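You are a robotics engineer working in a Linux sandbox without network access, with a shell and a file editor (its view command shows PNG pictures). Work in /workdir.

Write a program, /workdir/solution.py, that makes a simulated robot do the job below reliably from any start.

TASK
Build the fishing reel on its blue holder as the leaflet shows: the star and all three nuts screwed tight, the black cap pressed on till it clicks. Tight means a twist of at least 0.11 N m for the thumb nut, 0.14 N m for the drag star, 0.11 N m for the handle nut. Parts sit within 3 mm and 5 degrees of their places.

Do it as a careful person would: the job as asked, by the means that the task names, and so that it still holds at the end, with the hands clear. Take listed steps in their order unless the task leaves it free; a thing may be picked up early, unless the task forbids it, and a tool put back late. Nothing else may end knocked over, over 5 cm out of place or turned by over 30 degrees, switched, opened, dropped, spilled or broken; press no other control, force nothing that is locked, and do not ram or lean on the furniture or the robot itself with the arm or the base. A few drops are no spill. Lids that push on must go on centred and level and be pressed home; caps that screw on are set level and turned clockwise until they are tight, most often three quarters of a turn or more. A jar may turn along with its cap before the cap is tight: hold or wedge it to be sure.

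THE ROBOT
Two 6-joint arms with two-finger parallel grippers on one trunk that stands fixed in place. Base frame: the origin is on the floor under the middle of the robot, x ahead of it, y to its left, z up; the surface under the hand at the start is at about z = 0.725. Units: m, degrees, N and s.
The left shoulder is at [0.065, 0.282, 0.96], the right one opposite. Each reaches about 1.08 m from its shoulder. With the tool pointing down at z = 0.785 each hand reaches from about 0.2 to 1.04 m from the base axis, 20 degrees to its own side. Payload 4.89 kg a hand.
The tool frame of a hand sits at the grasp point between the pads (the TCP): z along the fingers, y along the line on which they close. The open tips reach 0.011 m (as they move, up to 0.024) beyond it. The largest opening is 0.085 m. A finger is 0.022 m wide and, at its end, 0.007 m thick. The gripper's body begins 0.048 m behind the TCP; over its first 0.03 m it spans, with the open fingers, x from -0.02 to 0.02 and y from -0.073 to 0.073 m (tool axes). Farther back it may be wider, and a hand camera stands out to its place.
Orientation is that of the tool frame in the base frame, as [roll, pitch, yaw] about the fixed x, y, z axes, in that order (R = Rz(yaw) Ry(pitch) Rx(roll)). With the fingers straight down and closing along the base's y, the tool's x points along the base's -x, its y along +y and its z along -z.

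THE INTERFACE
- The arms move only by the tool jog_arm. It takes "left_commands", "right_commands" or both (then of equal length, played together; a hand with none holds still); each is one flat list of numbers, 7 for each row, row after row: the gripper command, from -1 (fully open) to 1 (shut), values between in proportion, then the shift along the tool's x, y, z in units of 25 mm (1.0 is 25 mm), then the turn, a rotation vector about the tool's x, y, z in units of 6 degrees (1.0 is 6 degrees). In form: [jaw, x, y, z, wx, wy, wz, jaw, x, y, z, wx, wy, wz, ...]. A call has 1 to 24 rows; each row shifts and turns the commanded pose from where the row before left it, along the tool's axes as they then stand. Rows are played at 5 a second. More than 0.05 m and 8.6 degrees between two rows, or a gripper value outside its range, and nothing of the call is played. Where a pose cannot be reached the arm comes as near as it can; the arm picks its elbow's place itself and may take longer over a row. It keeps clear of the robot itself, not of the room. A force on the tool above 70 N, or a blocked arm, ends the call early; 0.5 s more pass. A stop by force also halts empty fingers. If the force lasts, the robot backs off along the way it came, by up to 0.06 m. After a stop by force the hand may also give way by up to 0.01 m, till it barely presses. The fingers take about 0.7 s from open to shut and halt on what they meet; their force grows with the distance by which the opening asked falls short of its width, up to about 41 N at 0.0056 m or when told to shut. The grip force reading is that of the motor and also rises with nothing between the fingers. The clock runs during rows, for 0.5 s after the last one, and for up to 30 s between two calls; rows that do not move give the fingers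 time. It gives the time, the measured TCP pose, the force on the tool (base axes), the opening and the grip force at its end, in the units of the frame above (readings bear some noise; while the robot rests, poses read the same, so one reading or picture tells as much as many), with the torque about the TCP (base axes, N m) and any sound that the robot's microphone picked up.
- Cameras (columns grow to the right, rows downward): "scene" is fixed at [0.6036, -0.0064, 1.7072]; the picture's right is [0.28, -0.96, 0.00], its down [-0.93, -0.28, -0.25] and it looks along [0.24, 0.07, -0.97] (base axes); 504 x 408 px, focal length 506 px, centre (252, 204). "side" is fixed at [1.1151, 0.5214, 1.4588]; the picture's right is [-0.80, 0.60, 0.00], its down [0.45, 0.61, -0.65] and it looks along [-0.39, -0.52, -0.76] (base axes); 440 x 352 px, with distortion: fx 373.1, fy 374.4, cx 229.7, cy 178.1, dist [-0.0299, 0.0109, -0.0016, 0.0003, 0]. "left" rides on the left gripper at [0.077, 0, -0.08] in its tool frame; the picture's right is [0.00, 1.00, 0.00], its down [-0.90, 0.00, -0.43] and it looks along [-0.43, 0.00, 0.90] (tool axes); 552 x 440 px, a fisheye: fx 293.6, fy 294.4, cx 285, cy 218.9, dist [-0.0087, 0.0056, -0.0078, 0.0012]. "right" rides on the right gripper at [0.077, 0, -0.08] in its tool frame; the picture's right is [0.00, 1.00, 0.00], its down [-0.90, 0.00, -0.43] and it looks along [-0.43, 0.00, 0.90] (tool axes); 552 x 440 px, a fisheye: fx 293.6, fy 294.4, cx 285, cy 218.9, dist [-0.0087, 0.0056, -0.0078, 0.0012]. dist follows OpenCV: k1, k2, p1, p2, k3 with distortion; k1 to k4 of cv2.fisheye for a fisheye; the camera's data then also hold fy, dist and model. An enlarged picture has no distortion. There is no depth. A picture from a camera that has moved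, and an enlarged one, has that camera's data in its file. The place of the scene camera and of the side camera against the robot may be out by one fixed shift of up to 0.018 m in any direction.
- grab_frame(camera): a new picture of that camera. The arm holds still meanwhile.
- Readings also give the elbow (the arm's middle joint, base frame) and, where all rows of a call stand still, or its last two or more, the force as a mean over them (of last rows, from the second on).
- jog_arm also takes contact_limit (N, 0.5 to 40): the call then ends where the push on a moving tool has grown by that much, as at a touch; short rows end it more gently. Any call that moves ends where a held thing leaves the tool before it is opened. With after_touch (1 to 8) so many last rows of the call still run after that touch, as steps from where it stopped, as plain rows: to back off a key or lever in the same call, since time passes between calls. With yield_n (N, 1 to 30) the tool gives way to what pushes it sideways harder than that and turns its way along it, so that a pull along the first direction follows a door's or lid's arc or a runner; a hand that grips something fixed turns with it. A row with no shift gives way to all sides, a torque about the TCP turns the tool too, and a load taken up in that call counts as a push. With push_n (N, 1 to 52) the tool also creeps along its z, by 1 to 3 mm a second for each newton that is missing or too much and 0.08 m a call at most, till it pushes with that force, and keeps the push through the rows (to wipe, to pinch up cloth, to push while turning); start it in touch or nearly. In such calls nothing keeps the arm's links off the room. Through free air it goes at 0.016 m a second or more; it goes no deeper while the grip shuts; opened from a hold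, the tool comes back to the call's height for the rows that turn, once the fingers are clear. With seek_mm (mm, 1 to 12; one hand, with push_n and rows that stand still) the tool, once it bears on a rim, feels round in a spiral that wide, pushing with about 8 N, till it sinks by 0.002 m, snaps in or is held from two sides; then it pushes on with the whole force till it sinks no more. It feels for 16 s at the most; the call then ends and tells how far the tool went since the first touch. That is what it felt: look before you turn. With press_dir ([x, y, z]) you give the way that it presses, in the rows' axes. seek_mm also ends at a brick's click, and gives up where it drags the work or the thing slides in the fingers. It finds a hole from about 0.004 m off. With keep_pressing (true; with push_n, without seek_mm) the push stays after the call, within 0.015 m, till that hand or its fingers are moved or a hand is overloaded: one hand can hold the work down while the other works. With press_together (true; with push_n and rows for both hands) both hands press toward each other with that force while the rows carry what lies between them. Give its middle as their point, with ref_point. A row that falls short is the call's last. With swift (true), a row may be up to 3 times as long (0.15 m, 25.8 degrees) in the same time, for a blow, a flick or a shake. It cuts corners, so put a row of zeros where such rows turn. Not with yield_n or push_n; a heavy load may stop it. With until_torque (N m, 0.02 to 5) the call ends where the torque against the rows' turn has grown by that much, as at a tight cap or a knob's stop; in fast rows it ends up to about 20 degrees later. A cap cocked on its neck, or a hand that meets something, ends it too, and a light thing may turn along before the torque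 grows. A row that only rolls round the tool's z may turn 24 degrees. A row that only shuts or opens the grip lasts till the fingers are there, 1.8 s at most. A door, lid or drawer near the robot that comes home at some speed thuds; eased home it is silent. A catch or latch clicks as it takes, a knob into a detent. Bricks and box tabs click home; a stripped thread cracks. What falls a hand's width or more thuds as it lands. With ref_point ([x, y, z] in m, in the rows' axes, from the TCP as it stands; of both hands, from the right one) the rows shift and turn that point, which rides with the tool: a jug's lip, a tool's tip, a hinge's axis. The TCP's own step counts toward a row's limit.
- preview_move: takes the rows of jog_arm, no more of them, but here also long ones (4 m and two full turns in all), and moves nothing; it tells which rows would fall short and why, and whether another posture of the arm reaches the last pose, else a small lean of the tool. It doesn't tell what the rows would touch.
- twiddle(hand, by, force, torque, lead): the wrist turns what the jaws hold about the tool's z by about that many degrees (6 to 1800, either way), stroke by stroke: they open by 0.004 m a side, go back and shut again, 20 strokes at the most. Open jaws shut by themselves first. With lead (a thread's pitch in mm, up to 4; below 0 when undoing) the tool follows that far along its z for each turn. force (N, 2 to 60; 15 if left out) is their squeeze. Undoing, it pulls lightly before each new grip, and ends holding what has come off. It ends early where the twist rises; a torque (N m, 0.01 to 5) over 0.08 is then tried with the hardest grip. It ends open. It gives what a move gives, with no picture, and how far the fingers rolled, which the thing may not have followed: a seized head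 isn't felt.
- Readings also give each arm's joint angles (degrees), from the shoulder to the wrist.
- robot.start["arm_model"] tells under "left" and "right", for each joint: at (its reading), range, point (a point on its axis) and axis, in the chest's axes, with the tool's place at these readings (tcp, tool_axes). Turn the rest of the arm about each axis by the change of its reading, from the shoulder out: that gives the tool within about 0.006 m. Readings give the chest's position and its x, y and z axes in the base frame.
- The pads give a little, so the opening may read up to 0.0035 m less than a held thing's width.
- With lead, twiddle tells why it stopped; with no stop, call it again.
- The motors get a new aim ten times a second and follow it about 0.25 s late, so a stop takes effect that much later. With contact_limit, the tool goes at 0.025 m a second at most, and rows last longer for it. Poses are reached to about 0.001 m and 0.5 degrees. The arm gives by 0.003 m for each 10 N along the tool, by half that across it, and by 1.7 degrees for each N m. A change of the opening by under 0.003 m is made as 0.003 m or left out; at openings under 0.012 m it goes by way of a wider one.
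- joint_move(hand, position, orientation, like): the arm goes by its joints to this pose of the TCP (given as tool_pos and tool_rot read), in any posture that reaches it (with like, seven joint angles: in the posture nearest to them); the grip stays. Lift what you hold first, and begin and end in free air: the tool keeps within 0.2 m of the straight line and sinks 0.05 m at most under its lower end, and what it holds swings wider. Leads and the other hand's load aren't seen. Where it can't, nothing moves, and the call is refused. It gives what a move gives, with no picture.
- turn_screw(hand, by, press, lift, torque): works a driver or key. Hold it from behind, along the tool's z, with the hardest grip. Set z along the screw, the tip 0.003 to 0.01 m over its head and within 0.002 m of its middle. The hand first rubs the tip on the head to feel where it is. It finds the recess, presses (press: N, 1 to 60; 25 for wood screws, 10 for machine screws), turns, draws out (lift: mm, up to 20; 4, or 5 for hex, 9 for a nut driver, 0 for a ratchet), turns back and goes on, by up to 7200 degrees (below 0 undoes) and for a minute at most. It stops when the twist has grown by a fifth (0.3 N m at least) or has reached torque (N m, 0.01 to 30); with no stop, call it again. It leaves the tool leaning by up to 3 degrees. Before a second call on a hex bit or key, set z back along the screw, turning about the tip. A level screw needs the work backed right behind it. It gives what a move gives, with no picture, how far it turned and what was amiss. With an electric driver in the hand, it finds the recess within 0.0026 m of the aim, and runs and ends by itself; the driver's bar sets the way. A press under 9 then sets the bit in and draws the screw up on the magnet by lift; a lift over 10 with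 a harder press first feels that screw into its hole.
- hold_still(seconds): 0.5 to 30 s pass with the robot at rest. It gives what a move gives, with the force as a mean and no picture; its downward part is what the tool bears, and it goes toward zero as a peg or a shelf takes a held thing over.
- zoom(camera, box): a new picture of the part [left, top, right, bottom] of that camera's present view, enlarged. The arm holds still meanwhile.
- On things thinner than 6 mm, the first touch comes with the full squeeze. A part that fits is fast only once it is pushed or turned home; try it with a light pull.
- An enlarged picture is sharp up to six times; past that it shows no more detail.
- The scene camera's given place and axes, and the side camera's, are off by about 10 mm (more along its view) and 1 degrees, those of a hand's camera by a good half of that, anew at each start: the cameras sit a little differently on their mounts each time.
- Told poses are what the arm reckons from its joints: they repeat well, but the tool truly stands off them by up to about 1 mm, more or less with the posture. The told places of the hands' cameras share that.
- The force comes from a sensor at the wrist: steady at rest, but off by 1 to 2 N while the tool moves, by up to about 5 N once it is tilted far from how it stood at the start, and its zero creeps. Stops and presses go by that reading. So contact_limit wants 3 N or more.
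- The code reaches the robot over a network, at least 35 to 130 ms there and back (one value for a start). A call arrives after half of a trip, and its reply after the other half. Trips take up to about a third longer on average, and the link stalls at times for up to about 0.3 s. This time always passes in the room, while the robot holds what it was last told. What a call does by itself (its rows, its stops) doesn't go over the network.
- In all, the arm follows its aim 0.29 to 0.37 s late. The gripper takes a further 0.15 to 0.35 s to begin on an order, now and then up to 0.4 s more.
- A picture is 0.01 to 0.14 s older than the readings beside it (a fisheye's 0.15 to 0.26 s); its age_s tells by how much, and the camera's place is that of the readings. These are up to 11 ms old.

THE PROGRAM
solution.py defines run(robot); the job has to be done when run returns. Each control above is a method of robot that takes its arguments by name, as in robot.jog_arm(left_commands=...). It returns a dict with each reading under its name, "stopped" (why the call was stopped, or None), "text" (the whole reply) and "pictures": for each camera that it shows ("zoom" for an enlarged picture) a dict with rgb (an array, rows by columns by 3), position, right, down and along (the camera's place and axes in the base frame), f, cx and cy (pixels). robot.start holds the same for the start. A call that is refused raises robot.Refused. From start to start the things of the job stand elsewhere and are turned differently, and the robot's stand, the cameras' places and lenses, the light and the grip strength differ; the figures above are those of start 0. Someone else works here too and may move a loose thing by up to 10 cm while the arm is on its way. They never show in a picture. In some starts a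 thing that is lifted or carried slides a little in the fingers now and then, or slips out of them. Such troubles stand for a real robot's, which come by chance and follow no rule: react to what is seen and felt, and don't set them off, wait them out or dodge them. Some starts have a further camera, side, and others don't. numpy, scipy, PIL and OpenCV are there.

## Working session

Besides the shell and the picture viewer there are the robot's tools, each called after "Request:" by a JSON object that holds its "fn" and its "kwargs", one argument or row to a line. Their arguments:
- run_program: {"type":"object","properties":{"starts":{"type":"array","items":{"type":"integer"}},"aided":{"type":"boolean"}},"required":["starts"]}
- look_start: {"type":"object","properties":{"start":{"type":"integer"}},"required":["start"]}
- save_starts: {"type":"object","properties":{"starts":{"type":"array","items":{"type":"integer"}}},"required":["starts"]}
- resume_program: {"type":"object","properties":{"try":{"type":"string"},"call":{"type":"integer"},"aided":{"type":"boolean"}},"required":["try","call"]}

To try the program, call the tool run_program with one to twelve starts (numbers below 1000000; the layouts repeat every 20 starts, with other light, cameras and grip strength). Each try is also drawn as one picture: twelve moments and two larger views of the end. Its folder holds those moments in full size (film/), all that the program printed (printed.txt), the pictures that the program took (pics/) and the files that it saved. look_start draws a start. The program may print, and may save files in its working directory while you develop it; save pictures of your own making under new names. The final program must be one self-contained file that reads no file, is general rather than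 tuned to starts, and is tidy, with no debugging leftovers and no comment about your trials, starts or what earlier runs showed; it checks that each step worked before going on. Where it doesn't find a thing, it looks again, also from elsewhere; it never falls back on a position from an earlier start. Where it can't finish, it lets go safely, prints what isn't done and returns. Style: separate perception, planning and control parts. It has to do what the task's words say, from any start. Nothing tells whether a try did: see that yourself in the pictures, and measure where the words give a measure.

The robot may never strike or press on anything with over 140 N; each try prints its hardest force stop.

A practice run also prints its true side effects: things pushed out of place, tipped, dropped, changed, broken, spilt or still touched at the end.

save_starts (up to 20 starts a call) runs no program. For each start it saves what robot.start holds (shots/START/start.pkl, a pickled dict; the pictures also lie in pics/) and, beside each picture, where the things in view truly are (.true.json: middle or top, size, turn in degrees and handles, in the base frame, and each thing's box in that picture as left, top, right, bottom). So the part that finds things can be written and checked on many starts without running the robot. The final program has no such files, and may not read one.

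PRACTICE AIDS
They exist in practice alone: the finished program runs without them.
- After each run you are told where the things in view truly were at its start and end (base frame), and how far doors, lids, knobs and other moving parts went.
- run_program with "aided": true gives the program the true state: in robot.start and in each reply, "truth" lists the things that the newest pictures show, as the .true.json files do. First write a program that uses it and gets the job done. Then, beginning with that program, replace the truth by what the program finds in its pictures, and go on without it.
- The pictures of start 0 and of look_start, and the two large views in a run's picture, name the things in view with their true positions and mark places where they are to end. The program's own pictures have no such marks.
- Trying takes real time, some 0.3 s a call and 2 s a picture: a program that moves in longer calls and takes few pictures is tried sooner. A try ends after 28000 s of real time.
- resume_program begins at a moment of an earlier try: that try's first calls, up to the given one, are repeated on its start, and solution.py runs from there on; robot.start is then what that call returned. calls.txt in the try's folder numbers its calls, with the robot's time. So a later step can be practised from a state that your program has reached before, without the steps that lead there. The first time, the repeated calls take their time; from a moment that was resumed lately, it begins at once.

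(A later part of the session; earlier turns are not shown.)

```bash
cd /workdir; cat src/40_survey.py src/45_bench.py
```

```text
def top_view(view, image, corner, size, step=1.0):
    """An image of a view as laid on the level of a pose; rows run along the pose's x and columns along its y."""
    cells = np.float32(rectangle(0, 100, 0, 100))
    onto = cv2.getPerspectiveTransform(np.float32(view.project(corner(at_height(step * cells, 0.0)))), cells[:, ::-1].copy())
    return cv2.warpPerspective(image, onto, size[::-1])


def find_holder(view, around, span):
    """The holder's rough place: a red disc in a blue square."""
    rgb, valid = (top_view(view, image, placed(*(around[:2] - span), BOARD_Z + 18), (int(span),) * 2, 2.0)
                  for image in (view.rgb, view.valid))
    valid = valid > 0
    r, g, b = np.moveaxis(np.log(np.float32(rgb) + 8), -1, 0)
    radius = 2.0 * np.hypot(*np.mgrid[-32:33, -32:33])
    red, blue = (np.maximum(0, cv2.filter2D(valid * (tint - np.median(tint[valid])), -1, area / area.sum())) for tint, area in
                 ((r - g, radius < 38), (b - (r + g) / 2, (radius > 42) & (radius < 56))))
    score = red * blue
    return placed(*(around[:2] - span + 2.0 * np.array(np.unravel_index(score.argmax(), score.shape))), BOARD_Z)


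def fit_holder(view, rough):
    """The holder's pose as one view has it, starting from a rough place."""
    body = Body(HOLDER, rough)
    body = search([view], body, [], (18, 18, 24), 3.0)[1]
    body = search([view], body, [], (3, 3, 5), 0.7)[1]
    for slack in (2.0, 0.9):
        support, body = refine([view], body, [], (10, 10, 10, 1.5, 1.5, 3.0), slack=slack)
    return support, body.pose


def fit_camera(view, board):
    """The true pose of a camera that looks down on the whole board."""
    rough = Body(Shape(BOARD.blocks + NEST.blocks + HOLDER.blocks[:3]), find_holder(view, board.pose.p, 120.0))
    fits = [search([view], rough.at(rough.pose @ placed(yaw=yaw)), [], (15, 15, 42), 3.0) for yaw in np.arange(-2, 2.1, 0.5)]
    body = max(fits, key=lambda fit: fit[0])[1]
    for slack in (4.0, 2.0, 0.9):
        support, body = refine([view], body, [], (20, 20, 20, 1.0, 1.0, 2.0), slack=slack)
    return support, board.pose @ body.pose.inverse() @ view.camera


def silhouette(view, bodies, margin=0.0):
    """The pixels that some bodies cover."""
    mask = np.zeros(view.valid.shape, np.uint8)
    for body in bodies:
        for b in body.shape.blocks:
            corners = body.pose(np.r_[at_height(b.outline, b.low), at_height(b.outline, b.high)])
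            outline = cv2.convexHull(np.int32(np.clip(view.project(corners), -9999, 9999)))
            cv2.fillConvexPoly(mask, outline, 1)
            if margin:
                cv2.polylines(mask, [outline], True, 1, min(200, 1 + int(2 * margin * view.scale(body.middle))))
    return mask > 0


class Survey:
    """Searches one view of the table, by colour first and then by edges."""

    def __init__(self, view, board):
        self.view, self.board = view, board
        self.scale = view.f / np.linalg.norm(view.camera.p - view.on_level(view.centre, BOARD_Z))
        self.tones = np.log(cv2.GaussianBlur(np.float32(view.rgb), (0, 0), 1.0) + 6)
        wood = silhouette(view, [board]) & ~silhouette(view, view.hand) & (view.valid > 0)
        r, g, b = np.moveaxis(self.tones - np.median(self.tones[wood], 0), -1, 0)
        self.paint, least = np.zeros_like(view.valid), np.full_like(g, np.inf)
        for number, (u, v, w) in enumerate(PAINTS.values()):
            miss = (r - g - u) ** 2 + (b - g - v) ** 2 + 0.09 * (g - w) ** 2
            self.paint[miss < least], least = number, np.minimum(miss, least)
        self.plain = (self.paint < 2) & (least < 0.04) & (view.valid > 0)

    def tint(self, shares):
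        return np.float32([shares.get(name, 0.0) for name in PAINTS])[self.paint] * self.view.valid

    def clutter(self, bodies):
        """The cells of a relief that other things take up around the board, or that are out of sight."""
        free = self.plain | silhouette(self.view, [self.board, *bodies], 2.0)
        taken = 1 - top_view(self.view, np.uint8(free), placed(*Relief.ORIGIN, TABLE_Z), Relief.SIZE)
        for operation, size in ((cv2.MORPH_OPEN, 5), (cv2.MORPH_CLOSE, 9), (cv2.MORPH_OPEN, 17)):
            taken = cv2.morphologyEx(taken, operation, np.ones((size, size)))
        return taken > 0

    def pegs(self, bodies):
        """Small things that stand on the board."""
        free = silhouette(self.view, [self.board]) & ~silhouette(self.view, bodies, 1.0) & (self.view.valid > 0)
        free = cv2.erode(np.float32(free), np.ones((5, 5)))
        warmth = free * (self.tones @ np.float32([2, -1, -1]))
        fine, coarse = (cv2.GaussianBlur(warmth, (0, 0), mm * self.scale) / (cv2.GaussianBlur(free, (0, 0), mm * self.scale) + 1e-3)
                        for mm in (1.1, 5.0))
        contrast = (fine - coarse) * cv2.erode(free, np.ones((3, 3)))
        peaks = (contrast == cv2.dilate(contrast, np.ones((int(9 * self.scale),) * 2))) & (contrast > 0.15)
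        return [Body(PEG, placed(*p[:2], BOARD_Z)) for p in self.view.on_level(np.argwhere(peaks)[:, ::-1], BOARD_Z + 6)]

    def large_things(self):
        """The pixels of whatever is wider than any part."""
        taken = cv2.resize(np.uint8(~self.plain), None, fx=0.25 / self.scale, fy=0.25 / self.scale, interpolation=cv2.INTER_AREA)
        taken = cv2.morphologyEx(taken, cv2.MORPH_CLOSE, disc(1))
        taken = cv2.dilate(cv2.erode(taken, disc(13), borderValue=1), disc(14))
        return cv2.resize(taken, self.plain.shape[::-1], interpolation=cv2.INTER_NEAREST) > 0

    def changes(self, earlier):
        """The pixels that are not as in an earlier view from the same place."""
        rgb, known = earlier.laid_on(self.view)
        difference = self.tones - np.log(cv2.GaussianBlur(np.float32(rgb), (0, 0), 1.0) + 6)
        changed = np.uint8((np.abs(difference - np.median(difference[known], 0)).max(2) > 0.18) | ~known)
        return cv2.morphologyEx(changed, cv2.MORPH_OPEN, disc(2)) > 0

    def spots(self, tint, kind, count):
        """The pixels at which patches of a colour and of about a part's size stand out most."""
        shrink = min(1.0, 12 / (np.ptp(SHAPES[kind].corners[:, 1]) * self.scale))
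        small = cv2.resize(tint, None, fx=shrink, fy=shrink, interpolation=cv2.INTER_AREA)
        score = cv2.GaussianBlur(small, (0, 0), 3.5) - 1.5 * cv2.GaussianBlur(small, (0, 0), 8.0)
        peaks = np.argwhere((score == cv2.dilate(score, np.ones((7, 7)))) & (score > 0.015))
        return (peaks[np.argsort(-score[tuple(peaks.T)])[:count], ::-1] + 0.5) / shrink - 0.5

    def likeness(self, body, tint, covered):
        """How well a body's outline holds a patch of its colour, with nothing but board and table around it."""
        inside, rim, around = (silhouette(self.view, [body], margin) & ~covered & (self.view.valid > 0) for margin in (0, 1, 4))
        around &= ~rim
        return tint[inside].sum() / (inside.sum() + 40) - 0.6 * (~self.plain[around]).sum() / (around.sum() + 40)

    def fit_at(self, kind, pixel, ground, others):
        """The fits of a standing part around a pixel."""
        shape, view, fits = SHAPES[kind], self.view, []
        perch = PERCHES.get(kind, 0.0)
        level = min(BOARD_Z, ground.under(view.on_level(pixel, BOARD_Z + shape.centre[2]))[0])
        span, step = 0.9 * shape.radius, max(0.8, shape.radius / 18)
        for pose in at_all_headings(kind, [Pose()]):
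            centre = pose(shape.centre)
            body = Body(shape, pose.shifted(view.on_level(pixel, level + centre[2])[0] - centre))
            fits.append(search([view], body, others, (span, span, 0), step))
        for _, body in sorted(fits, key=lambda fit: -fit[0])[:3]:
            lying = [body] + [dropped(body, ground, bias) for bias in 4 * FACES[:36:9]]
            for i, body in enumerate(lying):
                if all(angle_between(body.pose, other.pose) > 2 for other in lying[:i]):
                    if body.pose.tilt < 1 and body.pose.p[2] > BOARD_Z - 1:
                        body = body.at(body.pose.raised(perch))
                    body = search([view], body, others, (7, 7, 0), 0.8)[1]
                    yield refine([view], body, others, (3, 3, 0.2, 0.3, 0.3, 5), slack=1.5)

    def find(self, kinds, ground, others):
        """Standing parts of the given kinds, one for each entry where it is seen."""
        missing, found = list(kinds), []
        aside = self.large_things()
        for least in (0.45, 0.36, 0.28):
            known = others + [part.body for part in found]
            covered, fits = silhouette(self.view, known + self.view.hand, 0.8), []
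            for kind in set(missing):
                tint = self.tint(COLOURS[kind]) * ~covered
                for pixel in self.spots(tint * ~aside, kind, 8 if SHAPES[kind].radius < 20 else 5):
                    near = [b for b in known if np.linalg.norm(self.view.project(b.middle) - pixel) < 140 * self.scale]
                    for support, body in self.fit_at(kind, pixel, ground, near):
                        fits.append((support * self.likeness(body, tint, covered) - 0.04 * (body.pose.tilt > 30), kind, body))
            for score, kind, body in sorted(fits, key=lambda fit: -fit[0]):
                if score > least and kind in missing and covered[silhouette(self.view, [body])].mean() < 0.6:
                    missing.remove(kind)
                    found.append(Part(kind, body))
                    covered |= silhouette(self.view, [body])
        return found


@dataclass(eq=False)
class Part:
    """A thing of the job; `shunned` holds tool poses in which taking it has failed."""
    kind: str
    body: Body
    shunned: list = field(default_factory=list)


class Bench:
    """What is known about the table: the board, the holder, and the loose and the fitted parts."""

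    def __init__(self, pose):
        self.board, self.nest = Body(BOARD, pose), Body(NEST, pose)
        self.holder = Part("holder", Body(HOLDER, pose))
        self.loose, self.fitted, self.pegs = [], [], []
        self.backdrop = None
        self.lay_ground(np.zeros(Relief.SIZE, bool))

    def lay_ground(self, clutter):
        """The table with the board, low clutter beside that, and the leaflet leaning back behind it."""
        corner = Relief.ORIGIN - self.board.pose.p[:2]
        x, y = np.ix_(*(first + np.arange(count) for first, count in zip(corner, Relief.SIZE)))
        (near, right, _), (far, left, _) = BOARD.corners.min(0), BOARD.corners.max(0)
        beside = (y < right) | (y > left)
        behind = cv2.dilate(np.uint8(clutter & (x > far) & (np.abs(y) < left + 30)), np.ones((1, 41))).cumsum(0, np.float32)
        heights = TABLE_Z + np.minimum(14 + 1.5 * behind, 260) * (behind > 0)
        heights[clutter & beside & (heights < TABLE_Z + 60)] = TABLE_Z + 60
        heights[(x > near) & (x < far) & ~beside] = BOARD_Z
        self.ground = Relief(heights).with_bodies([self.nest])

    @property
    def reel(self):
        return [self.holder, *self.fitted]

    def bodies(self, without=None):
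        return [part.body for part in self.reel + self.loose if part is not without]

    def relief(self, without=None):
        return self.ground.with_bodies(self.bodies(without) + self.pegs)

    def missing(self):
        """The kinds of the parts that are neither fitted nor known to lie somewhere."""
        kinds = [step.kind for step in LEAFLET[len(self.fitted):]]
        for part in self.loose:
            kinds.remove(part.kind)
        return kinds

    def survey(self, view):
        """Finds everything around the holder in a view of the whole board."""
        survey = Survey(view, self.board)
        self.loose = survey.find(self.missing(), self.ground, self.bodies() + [self.nest])
        self.lay_ground(survey.clutter(self.bodies()))
        self.pegs = survey.pegs(self.bodies() + [self.nest])
        self.pegs += [Body(PEG, placed(*part.body.pose.p[:2], BOARD_Z)) for part in self.loose
                      if part.kind in PERCHES and part.body.pose.p[2] > BOARD_Z + 2]
        bare = view.valid * ~silhouette(view, [part.body for part in self.loose], 2.0)
        self.backdrop = View(view.rgb, view.f, view.centre, view.camera, valid=bare)

    def forget_strays(self, survey):
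        """Keeps only those loose parts that a view shows where they were."""
        for part in list(self.loose):
            others = self.bodies(part)
            support, body = refine([survey.view], part.body, others, (1.0, 1.0, 0.2, 0.3, 0.3, 2.0))
            if support * survey.likeness(body, survey.tint(COLOURS[part.kind]), silhouette(survey.view, others)) < 0.15:
                self.loose.remove(part)

    def suspects(self, kind, survey, worth_a_look):
        """Points of the table, the board or the reel on which something of a part's colour lies."""
        view, relief, tint = survey.view, self.relief().without_posts(), survey.tint(COLOURS[kind])
        alike = [part.body for part in self.fitted + self.loose if COLOURS[part.kind].keys() & COLOURS[kind].keys()]
        for pixel in survey.spots(tint * worth_a_look * ~silhouette(view, alike + view.hand, 1.5), kind, 3):
            ray = np.concatenate([view.on_level(pixel, z) for z in np.arange(BOARD_Z + 170, TABLE_Z, -2.0)])
            x, y, _ = point = ray[np.argmax(ray[:, 2] - relief.under(ray) < 2 + 0.6 * SHAPES[kind].radius)]
            yield np.array([x, y, relief.under(point)])

    def around(self, point, without):
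        """The bodies that may hide a part near a point, or that it cannot be inside."""
        near = [body for body in self.bodies(without) if np.linalg.norm((body.middle - point)[:2]) < 150]
        return near + [self.nest, self.board.at(self.board.pose.raised(-2.0))]

    def relief_before(self, part):
        """The relief that a part's neighbours and the reel will have by its step."""
        last = max(number for number, step in enumerate(LEAFLET) if step.kind == part.kind)
        built = [Body(SHAPES[step.kind], self.holder.body.pose @ placed(*step.at, step.seat)) for step in LEAFLET[:last]]
        return self.relief(part).with_bodies(built)

    def move_reel(self, holder_pose):
        change = holder_pose @ self.holder.body.pose.inverse()
        for part in self.reel:
            part.body = part.body.at(change @ part.body.pose)

    def base_of(self, step):
        return next((part for part in self.reel if part.kind == step.onto), self.holder)

    def seat(self, step):
        """Where a step's part belongs."""
        base = self.base_of(step)
        level = next((s.seat for s in LEAFLET if s.kind == base.kind), 0.0)
        x, y, _ = base.body.pose((*step.at, step.seat - level))
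        return placed(x, y, BOARD_Z + step.seat, self.holder.body.pose.yaw)

    def in_place(self, part, step):
        """Whether a part sits on its shaft, as low as it gets by itself."""
        pose, seat = part.body.pose, self.seat(step)
        astray = wrap(pose.yaw - seat.yaw, 1e-3 if step.twist else PERIODS.get(part.kind, 1e-3))
        return (np.linalg.norm((pose.p - seat.p)[:2]) < 3.5 and -2.5 < pose.p[2] - seat.p[2] < step.proud + 2.5
                and pose.tilt < 5.0 and abs(astray) < 3.5)

    def measure_reel(self, views, step):
        base = self.base_of(step)
        support, holder = track(views, self.holder.body, self.bodies(self.holder), (1.5, 1.5, 0.7, 0.1, 0.1, 1.0), (5, 5, 0))
        self.move_reel(holder.pose)
        if base is not self.holder:
            base.body = refine(views, base.body, self.bodies(base), (0.5, 0.5, 0.3, 0.15, 0.15, 0.5))[1]
        return support
```

```bash
cd /workdir; cat src/50_plan.py
```

```text
# ----------------------------------------------------------------------------
# Planning
# ----------------------------------------------------------------------------

SIDES = {"left": 1, "right": -1}
ROLL_LIMIT = 162.0
LEANS = (0, 3, -3, 6, 9, 12, 18, 24, 30, 36)
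STEEP_LEANS = (*LEANS, 42, 48, 54, 60)
PLAY = 9.0           # how much wider than a part the fingers open
THIN = 3.0
FALLEN = 32.0        # the tilt beyond which a part has to be set upright first


def arm_base(side):
    return np.array([60.0, 420.0 * SIDES[side], 960.0])


def wrist_of(side, tool):
    """The middle one of the wrist's joints, the direction to it from the first, and that of the arm, all from the shoulder."""
    z = tool.R[:, 2]
    wrist = tool.p - 242 * z - arm_base(side)
    bearing = np.arctan2(wrist[1], wrist[0]) + np.arcsin(SIDES[side] * 134 / max(np.hypot(*wrist[:2]), 134))
    ahead = np.array([np.cos(bearing), np.sin(bearing), 0.0])
    return wrist, unit(np.array([-z[2] * ahead[0], -z[2] * ahead[1], z @ ahead])), ahead


def stretch(side, tool):
    """How much further the arm could stretch at a tool pose, and the angle of its last joint there."""
    wrist, link, ahead = wrist_of(side, tool)
    end = wrist - 100 * link
    return 817 - np.hypot(end @ ahead, end[2]), np.degrees(np.arctan2(link @ tool.R[:, 1], -link @ tool.R[:, 0]))


def arm_points(side, tool, skin):
    """A skin at a tool pose, and the underside of the wrist, which gets low when the tool leans."""
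    wrist, link, ahead = wrist_of(side, tool)
    joints = arm_base(side) + wrist - 100 * link + np.outer((0, 65, 130), SIDES[side] * np.cross(UP, ahead))
    return np.r_[tool(skin), (joints[:, None] + 40 * FACES[:36:4] - 46 * UP).reshape(-1, 3)]


def strain(side, *tools):
    """A cost for postures near the arm's limits; infinite beyond them."""
    reserves, rolls = np.array([stretch(side, tool) for tool in tools]).T
    reserve, roll = reserves.min(), np.abs(rolls).max()
    return np.inf if reserve < 4 or roll > ROLL_LIMIT else max(0.0, 1 - reserve / 25) + 3 / (reserve + 15) + roll / 400


def pulled_in(side, tool):
    """The nearest pose at the same height that the arm reaches."""
    while stretch(side, tool)[0] < 4:
        tool = tool.shifted(2 * unit((arm_base(side) - tool.p) * (1, 1, 0)))
    return tool


def swing_between(side, start, goal):
    """The turn about the upright from one pose to another, the way round that keeps the last joint in its range."""
    q = Rotation.from_matrix(goal.R @ start.R.T).as_quat()
    rolled = stretch(side, start)[1] - stretch(side, goal)[1]
    return rolled + wrap(np.degrees(2 * np.arctan2(q[2], q[3])) - rolled)


def line(side, start, goal, step, finer=1):
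    """Evenly spaced poses from after start up to goal."""
    yaw = swing_between(side, start, goal)
    rest = Rotation.from_matrix(start.R.T @ turn(UP, -yaw) @ goal.R).as_rotvec(degrees=True)
    count = finer * int(1 + max(np.linalg.norm(goal.p - start.p) / step, np.hypot(yaw, np.linalg.norm(rest)) / 8.0))
    return [Pose(turn(UP, yaw * t) @ start.R @ Rotation.from_rotvec(rest * t, degrees=True).as_matrix(),
                 start.p + t * (goal.p - start.p)) for t in np.arange(1, count + 1) / count]


@lru_cache(maxsize=None)
def hand_skin(opening, shutting_to):
    """The gripper's surface in the tool frame, as deep as its fingers get while they shut."""
    points = SIDEWAYS(hand_shape(opening).skin)
    points = points[(points[:, 2] > -130) | (np.arange(len(points)) % 5 == 0)]
    return points + UP * (tip_depth(shutting_to) - tip_depth(opening))


@lru_cache(maxsize=None)
def skin_at(width, holding):
    """The gripper's surface around a part of some width, and also that of the shut fingers where it is holding it."""
    ajar, shut = hand_skin(round(width + PLAY), round(width)), hand_skin(round(width), round(width))
    return np.r_[ajar, shut[shut[:, 2] > -30]] if holding else ajar


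def route(side, start, goal, skin, relief, loaded, clearance=10.0):
    """Poses from start to goal, over whatever is in the way; a load is carried low and slowly."""
    wide, finer = relief.widened(7), 4
    level = goal.raised(min(0.0, start.p[2] - goal.p[2])) if loaded else goal
    poses = [start] + line(side, start, level, 22.0 if loaded else 40.0, finer)
    for _ in range(2):
        needs = np.array([pose.p[2] + max(0.0, clearance - wide.gap(arm_points(side, pose, skin))) for pose in poses])
        needs = np.array([needs[max(0, i - finer):i + finer + 1].max() for i in range(len(poses))])
        needs = np.minimum(np.maximum.accumulate(needs), np.maximum.accumulate(needs[::-1])[::-1])
        poses = [pulled_in(side, pose.raised(z - pose.p[2])) for pose, z in zip(poses, needs)]
    corners = [start] + poses[::finer] + [goal]
    return [pose for a, b in zip(corners, corners[1:]) for pose in line(side, a, b, 45.0)]


def cleared(side, tool, skin, relief, clearance=10.0):
    """A pose raised until it is clear of everything."""
    return pulled_in(side, tool.raised(max(0.0, clearance - relief.widened(7).gap(arm_points(side, tool, skin)))))


def viewpoints(side, tool, mount, skin, body, others, relief):
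    """Two poses, rolled from the given one, from which the hand's camera sees most of a body."""
    found = []
    for roll in (0, 60, -60, 120, -120):
        pose = cleared(side, tool @ placed(yaw=roll), skin, relief)
        if abs(stretch(side, tool)[1] + roll) < ROLL_LIMIT:
            eye, marks = (pose @ mount).p, body.pose(body.shape.skin[::1 + len(body.shape.skin) // 60])
            hidden = np.any([other.hides(marks, eye, 0.0) for other in others], axis=0).mean()
            found.append((hidden + abs(roll) / 300 + (pose.p[2] - tool.p[2]) / 300, pose))
    return [pose for _, pose in sorted(found, key=lambda pair: pair[0])[1::-1]]


def calibration_poses(side, target):
    """Tool poses from which the hand's camera sees the holder from several sides and distances."""
    bearing = np.degrees(np.arctan2(*(target - arm_base(side))[1::-1]))
    poses = []
    for swing, extra, roll, distance in ((0, 0, 0, 200), (0, 0, -90, 140), (0, 0, 0, 140), (0, 0, 90, 140), (0, 25, 0, 140),
                                         (35, 12, 0, 160), (-35, 12, 0, 160)):
        for lean in range(0, 40, 3):
            R = tool_axes(bearing + swing, lean + extra) @ turn(UP, roll)
            if stretch(side, Pose(R, target - distance * R[:, 2]))[0] > 20:
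                poses.append(Pose(R, target - distance * R[:, 2]))
                break
    return poses


def grasp_at(site, heading, lean, shift=0.0):
    """The tool's pose in a part's frame, with the lowest corner of the pads at the site's `tips`."""
    side = 1 if lean >= 0 else -1
    corner = turn(UP, heading) @ (shift - side * 11 * (1 - abs(lean) / 50), 0, 0) + (*site.at, site.tips)
    R = tool_axes(heading, lean)
    return Pose(R, corner - R @ (11 * side, 0, tip_depth(site.width)))


def least_hold(site):
    """How much of a wall the pads must cover; for a thin part the finger tips feel their way down."""
    wall = site.top - site.low
    return -0.6 if wall < THIN else 4.5


def spare_height(site, lean, shift):
    """How much higher than usual the pads may sit and still hold."""
    behind, slope = 11 * (1 - abs(lean) / 50) - np.sign(lean) * shift, np.tan(np.radians(abs(lean)))
    lost = behind * slope if behind >= 0 else -behind / slope
    return site.top - site.tips - lost - least_hold(site)


@dataclass
class Carry:
    """How a part is to be taken from where it lies to `goal`; the hand comes the last `lead` along the part's axis."""
    cost: float
    side: str
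    width: float
    grasp: Pose
    goal: Pose
    lead: float = 0.0


def fit_in(points, relief, least, most):
    """The cost of a lack of room for the hand, and by how much it has to stay higher."""
    options = []
    for room, cost in ((0, 1.2), (2, 0.4), (5, 0.0)):
        rise = max(least, 0.4 - relief.widened(room).gap(points))
        options.append((cost + 0.12 * rise if rise <= most else np.inf, rise))
        if rise > most:
            break
    return min(options)


def grasps(part, here, sides, leans):
    """For each way of holding the hand, the plainest first: its cost and the free grasps with theirs."""
    pose, there = part.body.pose, here.with_bodies([part.body])
    ways = [(site.cost + abs(lean) / 20 + abs(shift) / 15, side, site, lean, shift)
            for side, site, lean, shift in product(sides, SITES[part.kind], leans, (0, 6, -6))
            if shift == 0 or abs(lean) < 10 and part.kind not in PERIODS]
    for base, side, site, lean, shift in sorted(ways, key=lambda way: way[0]):
        found = []
        for heading in site.headings:
            grasp = grasp_at(site, heading, lean, shift)
            tool = pose @ grasp
            cost = base + strain(side, tool, tool.raised(60))
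            cost += sum(np.linalg.norm(tool.p - bad.p) < 15 and angle_between(tool, bad) < 18 for bad in part.shunned)
            if cost < np.inf:
                least = max(0.0, 0.4 - there.gap(tool(skin_at(site.width, False))))
                points = arm_points(side, tool, skin_at(site.width, True))
                cramped, rise = fit_in(points, here, least, spare_height(site, lean, shift))
                if cramped < np.inf:
                    found.append((cost + cramped, grasp.raised(rise)))
        yield base, side, site, sorted(found, key=lambda pair: pair[0])


def cost_of_taking(part, here):
    least = np.inf
    for base, _, _, options in grasps(part, here, SIDES, STEEP_LEANS):
        if base > least:
            break
        least = min([least] + [cost for cost, _ in options])
    return least


def carries(part, goal, period, max_drop, here, sides, leans):
    """The better ways to take a part to `goal`, or to that turned by a multiple of `period`; best first.

    `here` is the relief without the part.
    """
    headroom = here.under(goal(part.body.shape.skin)).max() + 14 - goal.p[2]
    found, least = [], np.inf
    for base, side, site, options in grasps(part, here, sides, leans):
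        if base > least or part.body.pose.tilt > FALLEN:
            break
        for (cost, grasp), yaw in product(options if period > 10 else options[:1], np.arange(0, 360, period)):
            place = goal @ placed(yaw=yaw)
            cost += strain(side, place @ grasp, (place @ grasp).raised(headroom))
            if cost < np.inf:
                cramped, _ = fit_in(arm_points(side, place @ grasp, skin_at(site.width, True)), here, 0.0, max_drop)
                rolled = abs(stretch(side, place @ grasp)[1] - stretch(side, part.body.pose @ grasp)[1])
                if cramped < np.inf:
                    found.append(Carry(cost + 0.5 * cramped + rolled / 900, side, site.width, grasp, place, site.top - site.tips + 4))
                    least = min(least, found[-1].cost)
    return sorted(found, key=lambda carry: carry.cost)


def plan_fitting(bench, part, step, sides=SIDES):
    """The best way to take a part straight to its seat, if there is one."""
    period = 10.0 if step.twist else PERIODS.get(part.kind, 10.0)
    return next(iter(carries(part, bench.seat(step), period, step.drop, bench.relief(part), sides, LEANS)), None)


def free_spots(part, board, here):
    """Places on the board with room for a part; the roomiest and nearest first."""
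    room = cv2.distanceTransform(np.uint8(here.heights == BOARD_Z), cv2.DIST_L2, 3)[::10, ::10]
    places = np.moveaxis(np.indices(room.shape), 0, -1) * 10 + Relief.ORIGIN
    radius = part.body.shape.radius
    worth = (np.minimum(room, radius + 35) - 0.2 * np.maximum(places[..., 0] - board.p[0] + 60, 0)
             - 0.05 * np.linalg.norm(places - part.body.pose.p[:2], axis=-1))
    free = room > radius + 4
    while free.any():
        place = places[free][np.argmax(worth[free])]
        free &= np.linalg.norm(places - place, axis=-1) > 50
        yield placed(*place, BOARD_Z)


def spare_shift(site, grasp, along):
    """How far a grasp may be shifted along a direction of the part's frame and still hold."""
    shifts, length = np.arange(0.0, 30.0, 0.25), site.top - site.low
    wall = site.frame(np.linspace((*site.at, site.low), (*site.at, site.top), 40))
    x, _, z = np.moveaxis(grasp.inverse()(wall - shifts[:, None, None] * along), -1, 0)
    held = length * np.mean((np.abs(x) < 11) & (np.abs(z - tip_depth(site.width) + 18) < 18), 1)
    return shifts[held > max(least_hold(site), 0.3 * length)].max(initial=-1.0)


def grasps_all_round(part, here, sides):
    """The free grasps on a part that lies any way up, each after its cost, hand and site."""
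    pose, there = part.body.pose, here.with_bodies([part.body])
    if part.kind not in PERIODS:
        pose = pose @ placed(yaw=np.degrees(np.arctan2(pose.R[2, 1], pose.R[2, 0])))
    for site in SITES[part.kind] + SPARE_SITES.get(part.kind, []):
        for heading, lean in product((heading for heading in site.headings if heading % 15 == 0), range(-180, 180, 6)):
            R = tool_axes(heading, lean)
            tool = pose @ site.frame @ Pose(R, (*site.at, (site.low + site.top) / 2) - (tip_depth(site.width) - 9) * R[:, 2])
            if tool.tilt < 112 or abs(tool.R[2, 1]) > (0.7 if part.kind in PERIODS else 0.3):
                continue
            for side in sides:
                cost = site.cost + strain(side, tool, tool.raised(60)) + (180 - tool.tilt) / 90 + 2 * abs(tool.R[2, 1])
                if cost < np.inf:
                    least = max(0.0, 0.4 - there.gap(tool(skin_at(site.width, False))))
                    most = spare_shift(site, pose.inverse() @ tool, pose.R[2])
                    cramped, rise = fit_in(arm_points(side, tool, skin_at(site.width, True)), here, least, most)
                    if cramped < np.inf:
                        yield cost + 0.5 * cramped, side, site, part.body.pose.inverse() @ tool.raised(rise)


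def way_up(kind, R):
    """0 for a part that stands, 1 for one on its side and 2 for one upside down."""
    return int(round(Pose(R).tilt / 90)) % (2 if kind in REVERSIBLE else 3)


def ways_to_set_down(kind, grasp):
    """Orientations in which a held part can be let go, each after its cost; it may be left to tip on its foot."""
    shape, across = SHAPES[kind], grasp.R[:, 1]
    tipping = np.degrees(np.arctan2(np.linalg.norm(shape.blocks[0].outline, axis=1).min(), shape.centre[2]))
    ways = [(8 * share ** 2, turn(across, end + share * tipping))
            for share in (0, 0.2, -0.2, 0.4, -0.4) for end in (0, 180)[:1 + (kind in REVERSIBLE)]]
    others = [pose.R for pose in ways_to_lie(kind)] if kind in PERIODS else [turn(across, a) for a in (90, -90, 180)]
    return ways + [(0.0, R) for R in others if way_up(kind, R)]


def turnovers(part, here, board, holds, way):
    """Carries, the best first, that leave a part on the board in a given way up."""
    shape, ends, found = part.body.shape, [], []
    for cost, side, site, grasp in holds:
        for extra, R in ways_to_set_down(part.kind, grasp):
            lean = 180 - Pose(R @ grasp.R).tilt
            if way_up(part.kind, R) == way and lean < 72:
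                skin, floor = skin_at(site.width, True), np.min(shape.corners @ R[2])
                rise = max(0.0, 0.6 + floor - np.min(grasp(skin) @ R[2]))
                held = grasp.shifted(rise * R[2])
                if rise <= spare_shift(site, grasp, R[2]) and here.gap((part.body.pose @ held)(skin)) > 0.2:
                    rest = Pose(R, (*-(R @ shape.middle)[:2], -floor))
                    ends.append((cost + extra + (lean / 55) ** 2 + 0.06 * rise, side, site, held, rest))
    spots = list(islice(free_spots(part, board, here), 6))
    for cost, side, site, grasp, rest in sorted(ends, key=lambda end: end[0])[:50]:
        for (rank, spot), yaw in product(enumerate(spots), range(0, 360, 20)):
            goal = spot @ placed(yaw=yaw) @ rest
            swung = abs(swing_between(side, part.body.pose @ grasp, goal @ grasp))
            found.append(Carry(cost + strain(side, goal @ grasp) + 0.05 * rank + swung / 600, side, site.width, grasp, goal))
    things = Relief(np.where(here.heights > BOARD_Z, here.heights, TABLE_Z)).widened(5)
    for carry in takewhile(lambda carry: carry.cost < np.inf, sorted(found, key=lambda carry: carry.cost)):
        side, first, last = carry.side, part.body.pose @ carry.grasp, carry.goal @ carry.grasp
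        points = arm_points(side, last, skin_at(carry.width, True))
        if (min(here.gap(points), things.gap(points) - 3) > 0.2
                and strain(side, *line(side, first.raised(50), last.raised(50), 45.0)) < np.inf):
            yield carry


def plan_righting(bench, part, sides=SIDES, ways=3):
    """A carry that stands a fallen part up, or else one after which it is nearer to that."""
    here = bench.relief(part)
    holds = list(grasps_all_round(part, here, sides))
    for way in range(ways):
        tried, plans = [], []
        for carry in turnovers(part, here, bench.board.pose, holds, way):
            if way == 0:
                return carry
            if all(turned_by(part.kind, carry.goal, goal) > 40 for goal in tried):
                tried.append(carry.goal)
                body, part.body = part.body, part.body.at(carry.goal)
                sequel, part.body = plan_righting(bench, part, SIDES, way), body
                plans += [replace(carry, cost=carry.cost + sequel.cost)] if sequel else []
                if len(plans) == 3 or len(tried) == 8:
                    break
        if plans:
            return min(plans, key=lambda carry: carry.cost)
    return None


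def plan_relay(bench, part, step, sides=SIDES):
    """A way to a place on the board from which a part can be taken to its seat, or at least a step toward that."""
    here, period = bench.relief(part), 10.0 if step.twist else PERIODS.get(part.kind, 10.0)
    for spot in islice(free_spots(part, bench.board.pose, here), 5):
        tried = []
        for carry in carries(part, spot, 10.0, 3.0, here, sides, STEEP_LEANS):
            if all(abs(wrap(carry.goal.yaw - yaw, period)) > 40 for yaw in tried):
                tried.append(carry.goal.yaw)
                if carries(Part(part.kind, part.body.at(carry.goal)), bench.seat(step), period, step.drop, here, SIDES, LEANS):
                    return carry
    return plan_righting(bench, part, sides)


def hemmed_in(bench, part):
    """Whether the growing reel would make a part hard to take."""
    if np.linalg.norm(part.body.pose.p - bench.holder.body.pose.p) > 150:
        return False
    later = cost_of_taking(part, bench.relief_before(part))
    return later > 1.5 and later > cost_of_taking(part, bench.relief(part)) + 0.3


@dataclass
class Strokes:
    """How a nut is turned: the hand grips at the heading `first` and turns clockwise by `span`."""
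    side: str
    site: Site
    lean: float
    first: float
    span: float

    def next(self, part, seat):
        """The tool's pose for the next grip, across two points of a star, and the turn that is left from there."""
        late = (self.first - part.body.pose.yaw) % PERIODS.get(part.kind, 1e-3)
        return placed(*seat.p) @ grasp_at(self.site, self.first - late, self.lean), self.span - late


def plan_strokes(site, seat, relief):
    """The longest turn that either hand can give a nut on its way down to `seat`."""
    found = []
    for side, lean in product(SIDES, range(0, 31, 3)):
        free = []
        for heading in range(-180, 180, 5):
            tool = placed(*seat.p) @ grasp_at(site, heading, lean)
            if strain(side, tool, tool.raised(30)) < np.inf and relief.gap(tool(skin_at(site.width, True))) > 0:
                free.append((stretch(side, tool)[1], heading))
        free.sort()
        for i, (_, first) in enumerate(free):
            run = takewhile(lambda pair: wrap(first - 5 * pair[0] - pair[1][1]) == 0, enumerate(free[i:]))
            found.append(Strokes(side, site, lean, first, 5.0 * (len(list(run)) - 1)))
    if not found:
        raise Trouble("there is no room to turn the nut")
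    return max(found, key=lambda strokes: strokes.span - 2 * strokes.lean)


def plan_touch(point, relief):
    """The hand and the tool pose with which the shut finger tips best come down on a point."""
    found = []
    for side, lean, heading in product(SIDES, range(0, 31, 3), range(-90, 91, 10)):
        R = tool_axes(heading, lean)
        tool = Pose(R, point - R @ (11.0 * (lean > 0), 0.0, tip_depth(0)))
        if relief.widened(2).gap(tool(hand_skin(0, 0))) > 2.0:
            found.append((strain(side, tool, tool.raised(40)) + lean / 10, side, tool))
    cost, side, tool = min(found, key=lambda option: option[0], default=(np.inf, None, None))
    if cost == np.inf:
        raise Trouble("there is no room for the fingers")
    return side, tool


def plan_overlook(point, distance, relief):
    """The hand and the tool pose from which a hand's camera sees a point from about a distance."""
    found = []
    for side, lean, heading in product(SIDES, range(0, 41, 10), range(-60, 61, 30)):
        R = tool_axes(heading, lean)
        wanted = Pose(R, point - (Pose(R) @ CAMERA_MOUNT)((0.0, -20.0, distance)))
        tool = cleared(side, wanted, hand_skin(85, 85), relief)
        found.append((strain(side, tool) + lean / 50 + np.linalg.norm(tool.p - wanted.p) / 50, side, tool))
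    return min(found, key=lambda option: option[0])[1:]
```

```bash
cd /workdir; cat src/60_control.py
```

```text
# ----------------------------------------------------------------------------
# Control
# ----------------------------------------------------------------------------

GIVE = 0.45          # how far the arm gives for each newton
SNUG = 0.08          # the twist (N m) that tells of a nut meeting its seat


class Lost(Trouble):
    """A part is not where it was thought to be."""


def picture_axes(picture):
    u, _, vt = np.linalg.svd(np.array([picture["right"], picture["down"], picture["along"]]).T)
    return u @ vt


def view_of(picture, camera, hand=()):
    return View(picture["rgb"], picture["f"], (picture["cx"], picture["cy"]), camera, hand)


def enlarge(robot, camera, pixels, size):
    """An enlarged picture of the square around some pixels."""
    middle = (pixels.min(0) + pixels.max(0)) / 2
    half = min(max(np.ptp(pixels, axis=0).max() / 2, size[0] / 12), min(size) / 2)
    middle = np.clip(middle, half, np.subtract(size, half))
    return robot.zoom(camera=camera, box=[int(v) for v in (*(middle - half), *(middle + half))])["pictures"]["zoom"]


class Hand:
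    """One arm with its gripper and its camera.  `aim` is the pose that the arm was last sent to."""

    def __init__(self, robot, side):
        self.robot, self.side = robot, side
        self.lens = robot.start["pictures"][side]
        self.mount = CAMERA_MOUNT
        self.asked = self.ajar = 85.0
        self.held = None
        self.clicks = 0
        self.read(robot.start)
        self.aim, self.still = self.pose, True

    def read(self, reply):
        def value(name):
            return np.array(reply[f"{self.side}_{name}"])
        self.pose = Pose(Rotation.from_euler("xyz", value("tool_rot"), degrees=True).as_matrix(), 1e3 * value("tool_pos"))
        self.force, self.torque = value("wrist_force"), value("wrist_torque")
        self.opening, self.squeeze = 1e3 * float(value("width")), float(value("finger_force"))
        self.clicks += bool(re.search(r"heard:.*(click|snap)", reply["text"]))

    def jog(self, poses, about, **options):
        rows, point = [], np.zeros(3) if about is None else about
        for a, b in zip([self.aim, *poses], poses):
            step = a.inverse() @ b
            rows += [1 - 2 * self.asked / 85, *(step(point) - point) / 25,
                     *Rotation.from_matrix(step.R).as_rotvec(degrees=True) / 6]
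        if about is not None:
            options["ref_point"] = (about / 1e3).tolist()
        try:
            reply = self.robot.jog_arm(**{f"{self.side}_commands": [float(v) for v in rows]}, **options)
        except self.robot.Refused as refusal:
            raise Trouble(f"a move was refused: {refusal}") from refusal
        self.read(reply)
        self.still = np.abs(rows[-6:]).max() < 1e-3 and not reply["stopped"]
        return reply["stopped"]

    def play(self, poses, about=None, **options):
        """Moves through poses, one a row; tells whether a limit among the options ended that early."""
        for first in range(0, len(poses), 24):
            stopped = self.jog(poses[first:first + 24], about, **options)
            self.aim = poses[first:first + 24][-1]
            astray = (np.linalg.norm(self.pose.p - self.aim.p) > 10 + GIVE * np.linalg.norm(self.force)
                      or angle_between(self.pose, self.aim) > 4)
            if stopped or astray:
                self.aim = self.pose
            self.check_hold()
            if stopped and "asked" in stopped:
                return True
            if stopped or astray:
                raise Trouble(f"the {self.side} arm did not get there: {stopped or 'out of reach'}")
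        return False

    def holds(self):
        return self.squeeze > 12 and abs(self.opening - self.held) < 4

    def check_hold(self):
        if self.held is not None and not self.holds():
            self.jog([self.aim] * 3, None)
            if self.opening < 2.5:
                self.held = None
                raise Lost("nothing is between the fingers")
            if not self.holds():
                self.held = self.opening
                raise Trouble("the part has shifted in the fingers")

    def rest(self):
        if not self.still:
            self.play([self.aim])

    def move(self, goal, step=45.0, **options):
        return self.play(line(self.side, self.aim, goal, step), **options)

    def travel(self, goal, skin, relief):
        self.aim = self.pose
        self.play(route(self.side, self.aim, goal, skin, relief, self.held is not None))

    def settle(self, goal):
        """Comes down on a pose in free air, and corrects the aim by the mean of the readings on the way."""
        self.rest()
        for count, above in enumerate((6.0, 3.0, 0.0), 1):
            self.aim = self.aim.toward(self.pose, 1 / count)
            self.play(line(self.side, self.aim, goal.raised(above), 30.0) + [goal.raised(above)])

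    def lower(self, z, limit):
        """Goes straight down to a height; tells whether it met something on the way."""
        return self.move(self.aim.raised(z - self.aim.p[2]), 5.0, contact_limit=limit)

    def feel_round(self, centre, force):
        """Bears down lightly and rubs round in a growing spiral; tells whether the tool sank."""
        start, height = self.aim.raised(-GIVE * force), self.pose.p[2]
        radii = 0.7 * np.sqrt(np.arange(1, 17))
        poses = [start.swung(centre, 0.9 * r * np.sin(1.9 * i)).shifted((r * np.cos(4.8 * r), r * np.sin(4.8 * r), 0.0))
                 for i, r in enumerate(radii)]
        for first in range(0, len(poses), 4):
            self.play(poses[first:first + 4])
            sank = self.pose.p[2] < height - 1.5
            if sank:
                break
        self.relax()
        return sank

    def relax(self):
        """Stops bearing down."""
        self.play([self.aim.raised(self.pose.p[2] - self.aim.p[2])] * 2)

    def swing(self, centre, degrees, pace, **options):
        """Turns anticlockwise about an upright line by `pace` a row at most; tells whether a limit ended that."""
        start, upright = self.aim, self.aim.tilt > 179
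        count = int(abs(degrees) / (pace if upright else min(pace, 8.0))) + 1
        angles = degrees * np.arange(1, count + 1) / count
        if upright:
            return self.play([start @ placed(yaw=-angle) for angle in angles], **options)
        return self.play([start.swung(centre, angle) for angle in angles], start.inverse()(centre), **options)

    def twist(self):
        """The mean anticlockwise torque on the hand at rest."""
        readings = []
        for _ in range(3):
            self.play([self.aim])
            readings.append(self.torque[2])
        return np.mean(readings)

    def stroke(self, centre, span, twist, snug):
        """Turns what is held clockwise, slowly once it is snug; tells whether it bears well over a twist."""
        zero = self.twist() if snug else self.torque[2]
        while span > 5:
            start = self.aim
            if snug:
                limit = max(SNUG, 1.8 * twist - (self.torque[2] - zero))
                stopped = self.swing(centre, -min(span, 36.0), 2.5, until_torque=round(limit, 3))
                if stopped:
                    self.swing(centre, -5.0, 2.5)
                if self.twist() - zero > 1.35 * twist:
                    return True
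            else:
                stopped = self.swing(centre, -span, min(20.0, 500 / self.held), until_torque=SNUG)
            span -= (start.yaw - self.aim.yaw + 10) % 360 - 10
            snug = stopped
        return False

    def press(self, force):
        """Pushes down in steps until something clicks or the force is reached."""
        zero, clicks, start = self.force[2], self.clicks, self.aim
        for _ in range(8):
            missing = force - (self.force[2] - zero)
            if self.clicks > clicks or missing < 4:
                break
            self.move(self.aim.raised(-GIVE * min(missing, 12.0)), 3.0)
        self.move(start.raised(3.0), 8.0)

    def grip(self, opening):
        self.held, self.asked = None, min(opening, 85.0)
        self.play([self.aim])

    def open(self, opening=None):
        """Opens the fingers, as wide as before unless told otherwise."""
        self.ajar = opening or self.ajar
        self.grip(self.ajar)

    def shut_on(self, width):
        self.grip(0.0)
        self.held = width
        self.check_hold()

    def skin(self):
        return hand_skin(round(max(self.opening, self.asked)), round(self.opening))

    def look(self, points, margin):
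        """An enlarged view of some points."""
        self.rest()
        local = (self.pose @ self.mount).inverse()(points + margin * FACES[:, None][::3])
        angles = np.arccos(unit(local)[..., 2:]) * unit(local[..., :2])
        pixels = (self.lens["cx"], self.lens["cy"]) + self.lens["f"] * angles.reshape(-1, 2)
        picture = enlarge(self.robot, self.side, pixels, self.lens["rgb"].shape[1::-1])
        tool = Pose(picture_axes(picture) @ CAMERA_MOUNT.R.T, self.pose.p)
        return view_of(picture, tool @ self.mount, [fingers_in_view(tool, self.opening)])


class Overhead:
    """The fixed camera above the table."""
    SHARPNESS = 2.1      # pixels to the millimetre in a scan

    def __init__(self, robot):
        self.robot = robot
        picture = robot.start["pictures"]["scene"]
        self.camera = Pose(picture_axes(picture), 1e3 * np.array(picture["position"]))

    def glance(self):
        return view_of(self.robot.grab_frame(camera="scene")["pictures"]["scene"], self.camera)

    def scan(self, low, high):
        """A sharp view straight down on the table between two corners, put together from enlarged ones."""
        whole, down = self.glance(), Pose([[0, 1, 0], [1, 0, 0], [0, 0, -1]], self.camera.p)
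        canvas = np.zeros((*np.int32(self.SHARPNESS * (high - low)), 3), np.uint8)
        scan = View(canvas, self.SHARPNESS * (down.p[2] - BOARD_Z), self.SHARPNESS * (down.p[:2] - low)[::-1], down)
        rough, _ = whole.laid_on(scan)
        size, side = whole.valid.shape[::-1], whole.valid.shape[1] // 4
        wanted, valid = scan.laid_on(whole)[1], np.zeros(canvas.shape[:2], bool)
        while wanted.any():
            top = np.argmax(wanted.any(1))
            left = np.argmax(wanted[top:top + side - 6].any(0))
            wanted[top:top + side - 6, left:left + side - 6] = False
            tile = enlarge(self.robot, "scene", np.array([(left, top), (left + side, top + side)]) - 3, size)
            rgb, inside = view_of(tile, self.camera).laid_on(scan)
            if inside.any():
                canvas[inside] = np.clip(rgb[inside] * (rough[inside].mean(0) / rgb[inside].mean(0)), 0, 255)
                valid |= inside
        return View(canvas, scan.f, scan.centre, down, valid=np.uint8(valid))
```

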